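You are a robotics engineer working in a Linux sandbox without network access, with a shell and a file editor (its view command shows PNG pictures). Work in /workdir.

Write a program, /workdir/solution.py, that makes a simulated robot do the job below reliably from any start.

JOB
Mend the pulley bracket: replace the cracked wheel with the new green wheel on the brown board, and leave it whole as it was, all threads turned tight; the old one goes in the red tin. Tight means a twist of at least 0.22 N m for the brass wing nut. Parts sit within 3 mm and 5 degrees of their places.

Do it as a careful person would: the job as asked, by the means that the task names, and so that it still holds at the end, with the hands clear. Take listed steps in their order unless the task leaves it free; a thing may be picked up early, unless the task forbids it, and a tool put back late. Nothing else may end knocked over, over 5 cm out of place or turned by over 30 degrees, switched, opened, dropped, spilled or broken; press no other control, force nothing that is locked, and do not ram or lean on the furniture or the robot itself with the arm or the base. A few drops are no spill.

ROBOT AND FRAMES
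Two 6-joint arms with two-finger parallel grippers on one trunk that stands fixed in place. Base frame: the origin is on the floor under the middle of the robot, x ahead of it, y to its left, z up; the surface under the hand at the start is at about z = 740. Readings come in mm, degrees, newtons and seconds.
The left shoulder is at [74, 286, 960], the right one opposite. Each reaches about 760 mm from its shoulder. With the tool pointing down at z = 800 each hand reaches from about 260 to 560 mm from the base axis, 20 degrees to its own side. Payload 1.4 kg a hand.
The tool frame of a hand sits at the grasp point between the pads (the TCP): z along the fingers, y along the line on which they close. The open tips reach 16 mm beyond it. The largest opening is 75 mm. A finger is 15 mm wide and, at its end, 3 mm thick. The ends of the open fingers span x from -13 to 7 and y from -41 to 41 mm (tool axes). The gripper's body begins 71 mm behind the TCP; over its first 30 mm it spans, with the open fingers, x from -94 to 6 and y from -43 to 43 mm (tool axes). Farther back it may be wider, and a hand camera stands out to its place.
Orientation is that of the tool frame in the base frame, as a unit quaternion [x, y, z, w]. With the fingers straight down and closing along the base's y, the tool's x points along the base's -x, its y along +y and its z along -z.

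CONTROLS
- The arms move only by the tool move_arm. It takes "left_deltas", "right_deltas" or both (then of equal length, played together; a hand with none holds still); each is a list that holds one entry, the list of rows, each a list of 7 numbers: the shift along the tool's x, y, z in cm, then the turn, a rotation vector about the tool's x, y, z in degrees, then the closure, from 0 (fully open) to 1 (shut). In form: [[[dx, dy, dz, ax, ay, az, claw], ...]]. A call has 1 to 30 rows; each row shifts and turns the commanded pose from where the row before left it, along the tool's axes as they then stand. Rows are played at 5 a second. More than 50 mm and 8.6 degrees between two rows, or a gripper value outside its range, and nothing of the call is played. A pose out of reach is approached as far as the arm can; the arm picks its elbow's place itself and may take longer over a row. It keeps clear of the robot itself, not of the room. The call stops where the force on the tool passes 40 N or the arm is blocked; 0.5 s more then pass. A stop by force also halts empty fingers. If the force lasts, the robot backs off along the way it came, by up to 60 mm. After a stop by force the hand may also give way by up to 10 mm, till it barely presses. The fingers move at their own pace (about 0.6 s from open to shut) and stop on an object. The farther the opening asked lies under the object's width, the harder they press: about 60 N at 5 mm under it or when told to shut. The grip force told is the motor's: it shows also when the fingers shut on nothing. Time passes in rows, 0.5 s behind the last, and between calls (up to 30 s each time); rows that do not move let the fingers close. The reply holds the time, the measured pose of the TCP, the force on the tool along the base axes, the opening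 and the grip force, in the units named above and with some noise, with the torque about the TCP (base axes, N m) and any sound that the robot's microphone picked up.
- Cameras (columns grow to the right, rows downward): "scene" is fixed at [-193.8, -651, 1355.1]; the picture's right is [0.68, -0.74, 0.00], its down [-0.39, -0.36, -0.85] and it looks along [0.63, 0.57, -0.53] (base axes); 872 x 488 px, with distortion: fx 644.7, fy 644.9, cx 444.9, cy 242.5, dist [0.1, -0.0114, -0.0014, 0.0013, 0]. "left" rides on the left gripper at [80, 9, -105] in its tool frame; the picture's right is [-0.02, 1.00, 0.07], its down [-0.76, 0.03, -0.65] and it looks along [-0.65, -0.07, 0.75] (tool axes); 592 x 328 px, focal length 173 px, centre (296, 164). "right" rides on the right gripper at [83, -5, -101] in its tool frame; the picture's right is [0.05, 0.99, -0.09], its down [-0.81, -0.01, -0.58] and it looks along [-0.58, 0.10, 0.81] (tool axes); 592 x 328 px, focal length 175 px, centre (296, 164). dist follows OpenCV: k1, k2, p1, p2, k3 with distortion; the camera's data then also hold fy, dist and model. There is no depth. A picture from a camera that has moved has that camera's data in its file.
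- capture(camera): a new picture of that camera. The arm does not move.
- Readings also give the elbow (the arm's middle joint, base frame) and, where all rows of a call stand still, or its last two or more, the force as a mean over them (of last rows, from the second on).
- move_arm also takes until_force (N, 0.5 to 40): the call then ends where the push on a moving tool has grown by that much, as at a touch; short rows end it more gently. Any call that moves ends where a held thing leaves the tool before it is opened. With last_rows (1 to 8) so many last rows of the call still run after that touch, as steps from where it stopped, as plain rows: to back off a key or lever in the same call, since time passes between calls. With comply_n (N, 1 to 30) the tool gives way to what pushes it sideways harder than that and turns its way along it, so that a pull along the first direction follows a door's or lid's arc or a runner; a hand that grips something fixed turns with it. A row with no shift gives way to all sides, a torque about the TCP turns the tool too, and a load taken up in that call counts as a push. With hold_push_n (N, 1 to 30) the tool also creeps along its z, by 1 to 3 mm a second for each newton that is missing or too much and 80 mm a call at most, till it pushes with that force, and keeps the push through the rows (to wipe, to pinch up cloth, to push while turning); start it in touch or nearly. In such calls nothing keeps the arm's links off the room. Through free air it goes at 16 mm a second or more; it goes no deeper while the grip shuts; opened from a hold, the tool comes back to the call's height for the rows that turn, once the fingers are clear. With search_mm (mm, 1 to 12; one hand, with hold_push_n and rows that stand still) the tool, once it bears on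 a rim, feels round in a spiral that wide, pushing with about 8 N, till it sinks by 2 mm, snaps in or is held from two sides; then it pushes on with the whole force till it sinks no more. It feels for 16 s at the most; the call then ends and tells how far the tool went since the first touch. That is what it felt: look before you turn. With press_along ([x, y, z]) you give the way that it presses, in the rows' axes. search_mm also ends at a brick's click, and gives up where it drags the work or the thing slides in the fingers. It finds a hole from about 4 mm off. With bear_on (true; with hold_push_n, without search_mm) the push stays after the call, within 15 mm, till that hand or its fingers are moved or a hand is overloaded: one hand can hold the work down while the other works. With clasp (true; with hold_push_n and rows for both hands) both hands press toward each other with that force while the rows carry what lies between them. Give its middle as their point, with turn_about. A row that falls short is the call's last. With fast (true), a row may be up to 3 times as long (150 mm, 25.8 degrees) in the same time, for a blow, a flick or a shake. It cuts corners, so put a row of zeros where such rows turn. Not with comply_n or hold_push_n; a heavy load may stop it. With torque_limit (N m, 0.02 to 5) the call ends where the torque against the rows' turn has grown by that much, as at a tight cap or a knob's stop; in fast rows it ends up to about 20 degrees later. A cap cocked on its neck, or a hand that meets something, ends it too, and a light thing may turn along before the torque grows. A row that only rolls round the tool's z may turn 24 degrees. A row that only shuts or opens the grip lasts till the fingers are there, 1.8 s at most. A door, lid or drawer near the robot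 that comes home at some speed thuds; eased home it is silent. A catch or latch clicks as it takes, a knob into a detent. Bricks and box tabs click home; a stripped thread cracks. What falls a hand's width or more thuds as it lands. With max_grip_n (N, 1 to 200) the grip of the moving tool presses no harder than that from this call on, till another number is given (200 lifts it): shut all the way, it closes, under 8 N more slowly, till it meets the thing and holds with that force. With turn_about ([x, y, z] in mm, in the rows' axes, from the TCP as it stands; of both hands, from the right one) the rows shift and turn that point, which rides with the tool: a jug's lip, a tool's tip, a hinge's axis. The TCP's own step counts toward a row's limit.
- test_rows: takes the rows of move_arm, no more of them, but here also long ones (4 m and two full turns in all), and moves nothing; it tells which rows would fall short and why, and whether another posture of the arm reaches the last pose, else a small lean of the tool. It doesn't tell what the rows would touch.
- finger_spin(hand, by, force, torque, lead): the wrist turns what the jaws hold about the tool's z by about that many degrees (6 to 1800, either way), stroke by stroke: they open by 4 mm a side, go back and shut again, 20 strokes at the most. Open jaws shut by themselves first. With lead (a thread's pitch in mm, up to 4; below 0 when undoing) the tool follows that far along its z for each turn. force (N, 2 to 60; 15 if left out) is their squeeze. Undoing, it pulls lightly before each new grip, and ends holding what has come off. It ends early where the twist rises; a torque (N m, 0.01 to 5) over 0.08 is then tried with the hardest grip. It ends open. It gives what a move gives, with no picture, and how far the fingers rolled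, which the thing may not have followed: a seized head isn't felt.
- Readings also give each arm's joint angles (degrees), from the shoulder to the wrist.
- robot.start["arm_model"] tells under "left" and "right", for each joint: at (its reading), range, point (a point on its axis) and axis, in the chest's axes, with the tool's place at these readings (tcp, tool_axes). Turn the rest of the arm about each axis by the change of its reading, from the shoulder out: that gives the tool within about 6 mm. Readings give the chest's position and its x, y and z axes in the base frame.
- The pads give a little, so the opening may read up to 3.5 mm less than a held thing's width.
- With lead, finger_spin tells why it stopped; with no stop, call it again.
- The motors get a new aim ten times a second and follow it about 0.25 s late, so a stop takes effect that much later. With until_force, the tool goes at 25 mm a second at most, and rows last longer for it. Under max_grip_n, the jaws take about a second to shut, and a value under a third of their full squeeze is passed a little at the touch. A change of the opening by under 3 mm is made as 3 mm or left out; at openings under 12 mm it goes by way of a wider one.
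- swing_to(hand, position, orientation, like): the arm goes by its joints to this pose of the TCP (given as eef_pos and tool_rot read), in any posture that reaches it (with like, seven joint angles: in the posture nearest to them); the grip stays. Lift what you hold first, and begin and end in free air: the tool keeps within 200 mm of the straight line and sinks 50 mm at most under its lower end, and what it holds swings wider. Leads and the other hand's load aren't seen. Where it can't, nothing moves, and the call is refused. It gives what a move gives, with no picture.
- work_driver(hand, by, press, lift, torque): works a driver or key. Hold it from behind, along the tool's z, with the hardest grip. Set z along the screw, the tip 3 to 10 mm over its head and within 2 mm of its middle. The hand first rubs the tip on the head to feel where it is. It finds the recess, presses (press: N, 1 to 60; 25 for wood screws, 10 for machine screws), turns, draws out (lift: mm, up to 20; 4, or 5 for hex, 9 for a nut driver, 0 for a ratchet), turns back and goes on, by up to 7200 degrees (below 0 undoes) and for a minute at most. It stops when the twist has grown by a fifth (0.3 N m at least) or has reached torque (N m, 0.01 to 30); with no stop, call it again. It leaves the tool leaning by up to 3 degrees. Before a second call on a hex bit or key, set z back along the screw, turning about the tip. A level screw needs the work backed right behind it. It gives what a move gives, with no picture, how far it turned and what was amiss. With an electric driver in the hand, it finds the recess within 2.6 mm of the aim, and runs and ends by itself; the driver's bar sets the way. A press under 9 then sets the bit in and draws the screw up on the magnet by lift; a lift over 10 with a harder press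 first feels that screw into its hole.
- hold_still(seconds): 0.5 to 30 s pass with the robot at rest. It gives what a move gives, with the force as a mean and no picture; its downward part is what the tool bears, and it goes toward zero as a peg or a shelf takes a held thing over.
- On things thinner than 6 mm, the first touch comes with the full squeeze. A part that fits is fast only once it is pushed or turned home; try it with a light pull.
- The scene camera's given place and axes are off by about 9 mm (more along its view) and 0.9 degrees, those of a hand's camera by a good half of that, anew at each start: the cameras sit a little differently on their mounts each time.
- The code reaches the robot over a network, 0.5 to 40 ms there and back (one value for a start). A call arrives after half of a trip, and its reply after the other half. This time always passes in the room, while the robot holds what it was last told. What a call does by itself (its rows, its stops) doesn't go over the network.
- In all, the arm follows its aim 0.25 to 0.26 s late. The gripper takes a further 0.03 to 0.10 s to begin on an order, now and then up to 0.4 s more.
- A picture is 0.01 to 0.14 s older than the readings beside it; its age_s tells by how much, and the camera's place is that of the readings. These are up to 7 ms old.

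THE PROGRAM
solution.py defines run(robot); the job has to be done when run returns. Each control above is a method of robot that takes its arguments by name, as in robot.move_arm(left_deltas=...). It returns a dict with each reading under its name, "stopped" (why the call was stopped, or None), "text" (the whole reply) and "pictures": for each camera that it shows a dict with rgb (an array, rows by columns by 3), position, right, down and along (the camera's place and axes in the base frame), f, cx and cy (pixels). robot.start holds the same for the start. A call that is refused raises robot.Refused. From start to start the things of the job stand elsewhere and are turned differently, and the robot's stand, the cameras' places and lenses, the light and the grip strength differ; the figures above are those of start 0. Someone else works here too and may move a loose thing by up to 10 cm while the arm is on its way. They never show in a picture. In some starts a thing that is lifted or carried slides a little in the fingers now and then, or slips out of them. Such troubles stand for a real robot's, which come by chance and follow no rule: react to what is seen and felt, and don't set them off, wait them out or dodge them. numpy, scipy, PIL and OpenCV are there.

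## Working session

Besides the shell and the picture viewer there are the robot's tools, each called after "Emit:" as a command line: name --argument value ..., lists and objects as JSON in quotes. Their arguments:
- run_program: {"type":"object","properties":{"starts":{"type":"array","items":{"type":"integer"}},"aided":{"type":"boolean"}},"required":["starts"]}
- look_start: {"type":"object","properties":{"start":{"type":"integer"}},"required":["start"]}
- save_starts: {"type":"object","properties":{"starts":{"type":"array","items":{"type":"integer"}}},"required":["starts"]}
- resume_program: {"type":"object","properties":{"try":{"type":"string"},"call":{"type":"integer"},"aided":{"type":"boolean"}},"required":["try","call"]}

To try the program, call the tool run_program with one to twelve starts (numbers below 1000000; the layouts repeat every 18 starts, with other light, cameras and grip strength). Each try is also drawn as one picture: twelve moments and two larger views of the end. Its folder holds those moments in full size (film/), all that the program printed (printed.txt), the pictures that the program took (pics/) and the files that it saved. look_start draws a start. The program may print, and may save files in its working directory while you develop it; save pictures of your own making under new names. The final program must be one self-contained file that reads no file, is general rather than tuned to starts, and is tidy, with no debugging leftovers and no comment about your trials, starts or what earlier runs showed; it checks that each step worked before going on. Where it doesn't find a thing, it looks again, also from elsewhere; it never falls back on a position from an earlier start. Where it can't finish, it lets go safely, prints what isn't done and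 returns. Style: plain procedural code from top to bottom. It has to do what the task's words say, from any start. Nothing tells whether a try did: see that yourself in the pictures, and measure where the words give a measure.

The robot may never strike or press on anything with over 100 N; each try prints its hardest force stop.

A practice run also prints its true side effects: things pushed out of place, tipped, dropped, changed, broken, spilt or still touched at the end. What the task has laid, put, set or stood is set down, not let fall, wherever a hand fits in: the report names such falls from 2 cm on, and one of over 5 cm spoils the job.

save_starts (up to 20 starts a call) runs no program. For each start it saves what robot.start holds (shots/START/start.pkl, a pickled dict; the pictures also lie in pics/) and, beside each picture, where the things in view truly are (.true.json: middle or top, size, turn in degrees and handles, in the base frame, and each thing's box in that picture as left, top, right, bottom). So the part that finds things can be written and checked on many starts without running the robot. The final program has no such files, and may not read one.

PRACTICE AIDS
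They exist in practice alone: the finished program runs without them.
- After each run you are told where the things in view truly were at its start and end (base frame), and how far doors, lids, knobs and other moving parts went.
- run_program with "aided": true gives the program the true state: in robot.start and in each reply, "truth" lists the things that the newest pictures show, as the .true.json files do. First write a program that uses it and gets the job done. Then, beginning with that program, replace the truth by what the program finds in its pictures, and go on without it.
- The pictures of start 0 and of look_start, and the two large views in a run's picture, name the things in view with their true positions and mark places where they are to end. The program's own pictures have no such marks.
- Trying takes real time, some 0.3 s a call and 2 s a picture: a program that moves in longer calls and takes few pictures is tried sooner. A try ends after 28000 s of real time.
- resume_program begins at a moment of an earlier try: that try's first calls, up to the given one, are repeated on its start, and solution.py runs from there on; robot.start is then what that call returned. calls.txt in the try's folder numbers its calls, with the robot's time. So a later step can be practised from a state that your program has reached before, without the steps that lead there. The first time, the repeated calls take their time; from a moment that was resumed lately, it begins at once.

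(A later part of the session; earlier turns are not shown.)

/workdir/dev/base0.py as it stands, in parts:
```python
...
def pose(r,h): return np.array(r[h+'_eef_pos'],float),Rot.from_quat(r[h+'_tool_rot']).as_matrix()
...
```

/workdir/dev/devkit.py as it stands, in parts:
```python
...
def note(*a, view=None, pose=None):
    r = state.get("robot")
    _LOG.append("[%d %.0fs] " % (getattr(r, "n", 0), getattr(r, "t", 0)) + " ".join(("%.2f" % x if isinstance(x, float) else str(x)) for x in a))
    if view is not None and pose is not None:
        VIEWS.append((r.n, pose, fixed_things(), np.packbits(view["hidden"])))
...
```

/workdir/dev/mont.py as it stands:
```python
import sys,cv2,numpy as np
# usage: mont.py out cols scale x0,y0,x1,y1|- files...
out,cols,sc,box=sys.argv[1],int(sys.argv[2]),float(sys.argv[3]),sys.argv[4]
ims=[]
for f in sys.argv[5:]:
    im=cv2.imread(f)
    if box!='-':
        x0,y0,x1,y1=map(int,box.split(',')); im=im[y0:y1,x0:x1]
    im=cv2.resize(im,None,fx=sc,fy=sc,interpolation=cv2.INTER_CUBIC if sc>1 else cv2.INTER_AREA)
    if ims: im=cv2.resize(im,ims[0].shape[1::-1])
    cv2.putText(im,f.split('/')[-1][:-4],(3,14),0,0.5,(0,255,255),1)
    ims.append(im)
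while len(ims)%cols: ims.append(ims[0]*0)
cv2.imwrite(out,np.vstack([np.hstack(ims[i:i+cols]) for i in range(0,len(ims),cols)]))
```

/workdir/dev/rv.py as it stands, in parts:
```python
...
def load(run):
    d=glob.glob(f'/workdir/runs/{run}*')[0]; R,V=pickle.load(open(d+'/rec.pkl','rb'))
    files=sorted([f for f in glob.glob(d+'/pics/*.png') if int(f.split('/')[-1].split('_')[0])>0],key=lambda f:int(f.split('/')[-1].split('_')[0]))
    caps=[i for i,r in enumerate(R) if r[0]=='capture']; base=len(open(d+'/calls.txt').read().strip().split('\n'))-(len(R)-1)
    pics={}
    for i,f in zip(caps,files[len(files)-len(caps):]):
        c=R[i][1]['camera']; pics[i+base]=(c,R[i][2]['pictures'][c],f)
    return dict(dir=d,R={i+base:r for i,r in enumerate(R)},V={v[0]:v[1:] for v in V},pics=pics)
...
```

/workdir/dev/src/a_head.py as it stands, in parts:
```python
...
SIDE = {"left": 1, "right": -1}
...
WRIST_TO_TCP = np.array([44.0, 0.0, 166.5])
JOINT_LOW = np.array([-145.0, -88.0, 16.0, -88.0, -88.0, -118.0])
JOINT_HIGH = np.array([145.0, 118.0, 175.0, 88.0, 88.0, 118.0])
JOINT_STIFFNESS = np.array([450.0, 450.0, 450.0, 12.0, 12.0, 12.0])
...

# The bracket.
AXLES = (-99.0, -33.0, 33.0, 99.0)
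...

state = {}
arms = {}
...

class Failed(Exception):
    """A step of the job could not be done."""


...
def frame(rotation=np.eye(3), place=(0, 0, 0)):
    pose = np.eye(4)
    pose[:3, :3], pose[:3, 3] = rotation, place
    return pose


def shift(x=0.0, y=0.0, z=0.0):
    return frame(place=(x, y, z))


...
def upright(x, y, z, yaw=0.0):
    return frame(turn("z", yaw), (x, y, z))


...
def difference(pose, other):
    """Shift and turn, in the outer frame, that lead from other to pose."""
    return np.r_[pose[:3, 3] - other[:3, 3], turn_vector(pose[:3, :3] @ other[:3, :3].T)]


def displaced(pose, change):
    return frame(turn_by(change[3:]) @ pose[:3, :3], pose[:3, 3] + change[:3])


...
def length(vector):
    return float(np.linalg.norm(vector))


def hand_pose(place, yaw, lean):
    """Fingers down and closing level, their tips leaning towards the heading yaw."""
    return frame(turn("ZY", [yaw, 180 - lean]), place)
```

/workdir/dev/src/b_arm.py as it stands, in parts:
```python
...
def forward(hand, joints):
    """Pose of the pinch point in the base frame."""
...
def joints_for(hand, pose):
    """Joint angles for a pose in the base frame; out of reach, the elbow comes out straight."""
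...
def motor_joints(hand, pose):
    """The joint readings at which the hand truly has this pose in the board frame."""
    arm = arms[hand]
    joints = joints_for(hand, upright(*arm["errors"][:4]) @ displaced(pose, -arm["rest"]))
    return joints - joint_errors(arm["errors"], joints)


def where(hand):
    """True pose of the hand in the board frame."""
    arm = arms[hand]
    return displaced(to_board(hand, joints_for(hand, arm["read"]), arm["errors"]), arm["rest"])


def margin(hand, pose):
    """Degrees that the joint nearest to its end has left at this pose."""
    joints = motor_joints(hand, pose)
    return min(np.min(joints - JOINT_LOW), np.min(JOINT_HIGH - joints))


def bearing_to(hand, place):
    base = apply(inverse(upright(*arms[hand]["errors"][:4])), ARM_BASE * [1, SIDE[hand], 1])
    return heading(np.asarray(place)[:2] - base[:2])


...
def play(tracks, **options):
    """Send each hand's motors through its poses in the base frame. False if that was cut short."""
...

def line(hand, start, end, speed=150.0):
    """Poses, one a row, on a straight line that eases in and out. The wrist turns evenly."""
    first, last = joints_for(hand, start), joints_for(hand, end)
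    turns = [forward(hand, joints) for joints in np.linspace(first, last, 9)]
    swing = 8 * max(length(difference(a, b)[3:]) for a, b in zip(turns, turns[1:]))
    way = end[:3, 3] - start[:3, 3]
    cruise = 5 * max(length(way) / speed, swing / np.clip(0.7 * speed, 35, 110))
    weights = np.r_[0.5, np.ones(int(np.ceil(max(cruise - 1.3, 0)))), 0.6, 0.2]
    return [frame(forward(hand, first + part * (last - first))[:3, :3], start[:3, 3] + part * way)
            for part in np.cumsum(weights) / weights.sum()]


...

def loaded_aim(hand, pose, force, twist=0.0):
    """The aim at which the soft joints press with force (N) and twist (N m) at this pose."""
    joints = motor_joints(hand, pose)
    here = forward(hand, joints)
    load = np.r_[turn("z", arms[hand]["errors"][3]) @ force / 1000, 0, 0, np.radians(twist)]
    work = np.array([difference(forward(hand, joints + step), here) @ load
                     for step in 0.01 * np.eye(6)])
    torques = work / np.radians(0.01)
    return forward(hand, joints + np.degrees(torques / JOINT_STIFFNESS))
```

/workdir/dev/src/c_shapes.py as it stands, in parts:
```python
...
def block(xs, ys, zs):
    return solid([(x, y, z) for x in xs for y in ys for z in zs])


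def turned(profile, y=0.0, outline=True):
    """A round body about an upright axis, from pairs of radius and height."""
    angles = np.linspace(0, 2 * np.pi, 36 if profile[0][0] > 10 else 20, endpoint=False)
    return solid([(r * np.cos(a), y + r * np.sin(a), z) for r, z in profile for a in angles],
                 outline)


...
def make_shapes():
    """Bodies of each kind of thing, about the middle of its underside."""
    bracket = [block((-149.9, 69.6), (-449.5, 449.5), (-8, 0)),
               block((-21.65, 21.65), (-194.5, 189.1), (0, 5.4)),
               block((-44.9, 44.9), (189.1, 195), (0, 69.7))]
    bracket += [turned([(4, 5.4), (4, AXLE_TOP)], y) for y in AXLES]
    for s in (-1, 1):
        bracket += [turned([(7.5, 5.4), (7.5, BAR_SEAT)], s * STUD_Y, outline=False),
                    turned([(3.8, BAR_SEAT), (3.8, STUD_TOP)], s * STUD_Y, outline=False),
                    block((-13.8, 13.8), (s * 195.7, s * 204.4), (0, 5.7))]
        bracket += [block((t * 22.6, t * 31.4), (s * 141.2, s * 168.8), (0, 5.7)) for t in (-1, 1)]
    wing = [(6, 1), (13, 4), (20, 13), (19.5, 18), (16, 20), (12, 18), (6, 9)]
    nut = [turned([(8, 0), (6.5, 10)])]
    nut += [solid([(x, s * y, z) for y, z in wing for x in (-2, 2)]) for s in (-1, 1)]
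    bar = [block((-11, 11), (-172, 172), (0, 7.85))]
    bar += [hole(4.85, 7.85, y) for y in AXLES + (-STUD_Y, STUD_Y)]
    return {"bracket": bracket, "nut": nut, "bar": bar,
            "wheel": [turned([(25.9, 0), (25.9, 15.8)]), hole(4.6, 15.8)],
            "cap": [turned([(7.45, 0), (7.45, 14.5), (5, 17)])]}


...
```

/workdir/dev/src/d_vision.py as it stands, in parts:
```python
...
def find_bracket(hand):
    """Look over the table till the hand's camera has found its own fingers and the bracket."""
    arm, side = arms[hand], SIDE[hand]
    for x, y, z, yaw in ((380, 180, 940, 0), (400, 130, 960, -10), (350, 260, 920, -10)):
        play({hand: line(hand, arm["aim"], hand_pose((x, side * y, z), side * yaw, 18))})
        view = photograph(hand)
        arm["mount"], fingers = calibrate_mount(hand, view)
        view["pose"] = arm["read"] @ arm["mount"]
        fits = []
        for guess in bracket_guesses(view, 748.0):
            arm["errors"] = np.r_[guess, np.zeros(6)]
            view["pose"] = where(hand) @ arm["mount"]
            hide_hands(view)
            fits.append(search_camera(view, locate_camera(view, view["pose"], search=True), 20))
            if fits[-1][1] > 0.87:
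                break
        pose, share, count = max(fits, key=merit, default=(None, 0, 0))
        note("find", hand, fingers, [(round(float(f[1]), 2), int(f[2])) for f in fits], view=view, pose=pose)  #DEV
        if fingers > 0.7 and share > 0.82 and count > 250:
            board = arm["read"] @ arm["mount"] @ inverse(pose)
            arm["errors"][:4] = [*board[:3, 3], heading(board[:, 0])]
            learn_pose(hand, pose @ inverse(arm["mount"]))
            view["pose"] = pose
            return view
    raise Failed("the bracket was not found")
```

```bash
cd /workdir && python3 - <<'E'
p='dev/src/a_head.py'; s=open(p).read()
s=s.replace("-88.0, 16.0,","-88.0, 30.0,")
a=s.index('# The bracket.'); b=s.index('state = {}')
s=s[:a]+'''# The bracket: places of its axles and studs, and heights of the parts' undersides.
AXLES = (-99.0, -33.0, 33.0, 99.0)
STUD_Y, STUD_TOP, AXLE_TOP = 155.0, 63.5, 30.0
WHEEL_SEAT, BAR_SEAT, NUT_SEAT, THREAD_TOP, CAP_SEAT = 6.0, 23.5, 31.5, 39.0, 55.5
PITCH = 1.25
BOARD_X, BOARD_Y, TABLE = (-150.0, 70.0), (-450.0, 450.0), -8.0

# For each kind of part: height of the pinch over its underside, width there, jaw opening.
GRASPS = {"cap": (10.0, 15.0, 32.0), "nut": (10.0, 15.6, 28.0),
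          "bar": (9.0, 22.0, 36.0), "wheel": (11.5, 52.0, 61.0)}
BAR_GRASP_Y = 131.0
TIP = 9.0
CLEAR = 95.0
TIGHT = 0.45

'''+s[b:]
s=s.replace('''class Failed(Exception):
    """A step of the job could not be done."""
''','''class Failed(Exception):
    """A step of the job did not work."""
''')
open(p,'w').write(s)

p='dev/src/b_arm.py'; s=open(p).read()
a=s.index('def margin('); b=s.index('def bearing_to')
s=s[:a]+'''def in_reach(hand, pose):
    joints = motor_joints(hand, pose)
    return np.all((joints > JOINT_LOW) & (joints < JOINT_HIGH))


def least_lean(hand, stations, most=38):
    """The least lean with which the hand reaches each place and heading, or None."""
    for lean in range(15, most + 1):
        if all(in_reach(hand, hand_pose(place, yaw, lean)) for place, yaw in stations):
            return lean
    return None


'''+s[b:]
a=s.index('def line('); b=s.index('def loaded_aim')
s=s[:a]+'''def pace(hand, start, end, speed):
    """How much of a move is done after each of its rows, easing in and out."""
    joints = np.linspace(joints_for(hand, start), joints_for(hand, end), 9)
    turns = [forward(hand, between) for between in joints]
    swing = 8 * max(length(difference(a, b)[3:]) for a, b in zip(turns, turns[1:]))
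    way = length(end[:3, 3] - start[:3, 3])
    if way < 5 and swing < 3:
        return [1.0]
    cruise = 5 * max(way / speed, swing / np.clip(0.7 * speed, 35, 110))
    weights = np.r_[0.5, np.ones(int(np.ceil(max(cruise - 1.3, 0)))), 0.6, 0.2]
    return np.cumsum(weights) / weights.sum()


def glide(*stops, speed=160.0):
    """Go straight from stop to stop; each holds poses in the base frame, by hand."""
    tracks = {hand: [arms[hand]["aim"]] for hand in stops[0]}
    for stop in stops:
        shares = max((pace(hand, tracks[hand][-1], stop[hand], speed) for hand in stop), key=len)
        for hand, end in stop.items():
            start = tracks[hand][-1]
            first, last = joints_for(hand, start), joints_for(hand, end)
            tracks[hand] += [frame(forward(hand, first + share * (last - first))[:3, :3],
                                   (start + share * (end - start))[:3, 3]) for share in shares]
    return play({hand: track[1:] for hand, track in tracks.items()})


def aim_for(hand, pose):
    return upright(*arms[hand]["errors"][:4]) @ pose if False else forward(hand, motor_joints(hand, pose))


def move(*stops, speed=160.0):
    """Go straight from stop to stop; each holds poses in the board frame, by hand."""
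    return glide(*({hand: aim_for(hand, pose) for hand, pose in stop.items()} for stop in stops),
                 speed=speed)


def raised(poses, by):
    return {hand: shift(z=by) @ pose for hand, pose in poses.items()}


def at_least(poses, height):
    return {hand: shift(z=max(height - pose[2, 3], 0)) @ pose for hand, pose in poses.items()}


def travel(poses, height=CLEAR):
    """Go to the poses, over the top of all that stands on the board."""
    here = {hand: where(hand) for hand in poses}
    gaps = [difference(poses[hand], here[hand]) for hand in poses]
    stops = [poses]
    if any(length(gap[:2]) > 12 or length(gap[3:]) > 25 for gap in gaps):
        stops = [at_least(end, height) for end in (here, poses)
                 if any(pose[2, 3] < height - 3 for pose in end.values())] + stops
    if not move(*stops):
        raise Failed("a move was cut short")


def settle(poses, within=0.6):
    """In free air, take out what the soft joints leave between the hands and their poses."""
    for _ in range(3):
        off = {hand: pose for hand, pose in poses.items()
               if length(difference(pose, where(hand)) * [1, 1, 0.5, 0.3, 0.3, 0.3]) > within}
        if not off:
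            return
        for hand in off:
            arm = arms[hand]
            arm["aim"] = displaced(arm["aim"], 0.8 * difference(arm["read"], arm["aim"]))
        move(off, speed=40)


def set_fingers(hands, opening, squeeze=200.0):
    for hand in hands:
        arms[hand]["gap"] = opening
    play({hand: [arms[hand]["aim"]] * 2 for hand in hands}, max_grip_n=squeeze)


def push(poses, way, force, step=3.0):
    """Go up or down by way in short steps; each hand stops where it meets the force.

    Gives the poses last asked for, and the hands that met the force."""
    resting = {hand: arms[hand]["force"][2] for hand in poses}
    poses, met = dict(poses), []
    count = int(np.ceil(abs(way) / step))
    for _ in range(count):
        going = raised({hand: poses[hand] for hand in poses if hand not in met}, way / count)
        poses.update(going)
        whole = move(going)
        met += [hand for hand in going
                if not whole or (resting[hand] - arms[hand]["force"][2]) * np.sign(way) > force]
        note("  push", *["%s %.1f>%.1f F%.1f" % (h[0], poses[h][2, 3], where(h)[2, 3], arms[h]["force"][2] - resting[h]) for h in going])  #DEV
        if len(met) == len(poses):
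            break
    return poses, met


def go_home(*hands):
    travel({hand: hand_pose((-80, SIDE[hand] * 220, 110), 0, 15) for hand in hands})


'''.replace('upright(*arms[hand]["errors"][:4]) @ pose if False else ','')+'''def loaded_aim(hand, pose, force):
    """The aim at which the soft joints press straight down with this force at this pose."""
    joints = motor_joints(hand, pose)
    levers = np.array([forward(hand, joints + step)[2, 3] - forward(hand, joints)[2, 3]
                       for step in 0.01 * np.eye(6)]) / np.radians(0.01) / 1000
    return forward(hand, joints - np.degrees(force * levers / JOINT_STIFFNESS))


'''
open(p,'w').write(s)

p='dev/src/c_shapes.py'; s=open(p).read()
s=s.replace("wing = [(6, 1), (13, 4), (20, 13), (19.5, 18), (16, 20), (12, 18), (6, 9)]","wing = [(7, 2.5), (12.7, 2.5), (20, 14), (18.2, 20), (11.6, 20), (7, 10.5)]")
s=s.replace("turned([(8, 0), (6.5, 10)])","turned([(7.8, 0), (7.8, 10.7)])").replace("for x in (-2, 2)","for x in (-1.75, 1.75)")
s=s.replace("turned([(3.8, BAR_SEAT), (3.8, STUD_TOP)], s * STUD_Y, outline=False)","turned([(4, BAR_SEAT), (4, STUD_TOP - 1), (3.2, STUD_TOP)], s * STUD_Y)")
s=s.replace('''    return {"bracket": bracket, "nut": nut, "bar": bar,''','''    tin = [block((s * 53, s * 55), (-45, 45), (0, 30)) for s in (-1, 1)]
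    tin += [block((-55, 55), (s * 43, s * 45), (0, 30)) for s in (-1, 1)]
    return {"bracket": bracket, "nut": nut, "bar": bar, "tin": tin,''')
open(p,'w').write(s)
p='dev/src/d_vision.py'; s=open(p).read()
s=s.replace('play({hand: line(hand, arm["aim"], hand_pose((x, side * y, z), side * yaw, 18))})','glide({hand: hand_pose((x, side * y, z), side * yaw, 18)})'); open(p,'w').write(s)
E
python3 - <<'E'
import pickle,glob,json,numpy as np
for s in (0,2,6,13):
    L=pickle.load(open(f'/workdir/runs/003_start{s}/log.pkl','rb')); print(s,type(L),len(L),[f.split('/')[-1][:-4] for f in sorted(glob.glob(f'/workdir/runs/003_start{s}/pics/*.png'))])
for s in range(18):
    for c in ('left',):
        J=json.load(open(f'/workdir/shots/{s}/pics/000_{c}.true.json')); J=J if isinstance(J,list) else J['things']
        print(s,[t['box'] for t in J if t['name']=='red tin' and 'box' in t],end=' ')
E
```

```text
0 <class 'list'> 34 ['000_left', '000_right', '000_scene', '004_right', '006_right', '008_right', '011_right', '013_right', '016_right', '018_right', '021_right', '023_right', '026_right', '028_right', '031_right', '033_right', '035_right', '038_right', '039_scene', '044_left', '046_left', '048_left', '051_left', '053_left', '056_left', '058_left', '061_left', '063_left', '065_left', '067_left', '069_left', '072_left', '074_left', '076_left', '077_scene', '080_left']
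2 <class 'list'> 34 ['000_left', '000_right', '000_scene', '003_right', '006_right', '008_right', '010_right', '013_right', '015_right', '017_right', '020_right', '022_right', '024_right', '027_right', '029_right', '031_right', '034_right', '036_right', '037_scene', '042_left', '044_left', '046_left', '049_left', '051_left', '054_left', '056_left', '059_left', '061_left', '063_left', '066_left', '068_left', '070_left', '073_left', '075_left', '076_scene', '079_left']
6 <class 'list'> 34 ['000_left', '000_right', '000_scene', '003_right', '006_right', '008_right', '010_right', '013_right', '015_right', '017_right', '020_right', '022_right', '024_right', '027_right', '029_right', '031_right', '034_right', '036_right', '037_scene', '042_left', '044_left', '046_left', '049_left', '051_left', '054_left', '056_left', '059_left', '061_left', '064_left', '066_left', '069_left', '071_left', '073_left', '076_left', '077_scene', '080_left']
13 <class 'list'> 34 ['000_left', '000_right', '000_scene', '004_right', '006_right', '008_right', '011_right', '013_right', '016_right', '018_right', '021_right', '023_right', '025_right', '027_right', '030_right', '032_right', '034_right', '036_right', '037_scene', '042_left', '044_left', '046_left', '049_left', '051_left', '054_left', '056_left', '059_left', '061_left', '063_left', '066_left', '068_left', '070_left', '073_left', '075_left', '076_scene', '079_left']
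0 [[326, 148, 377, 189]] 1 [[389, 181, 432, 222]] 2 [[249, 145, 274, 188]] 3 [[356, 133, 403, 180]] 4 [[381, 136, 442, 190]] 5 [[216, 158, 265, 190]] 6 [[376, 66, 468, 138]] 7 [[368, 139, 424, 179]] 8 [[351, 103, 416, 157]] 9 [[371, 94, 432, 158]] 10 [[370, 38, 465, 127]] 11 [[198, 181, 238, 215]] 12 [[363, 125, 440, 180]] 13 [[391, 134, 425, 162]] 14 [[358, 156, 417, 203]] 15 [[193, 129, 265, 180]] 16 [[350, 164, 419, 206]] 17 [[226, 147, 287, 195]] 
```

```bash
cd /workdir && python3 dev/mont.py tmp/v.png 3 2.6 340,30,490,165 shots/10/pics/000_left.png shots/6/pics/000_left.png shots/9/pics/000_left.png
```

```text
(no output)
```

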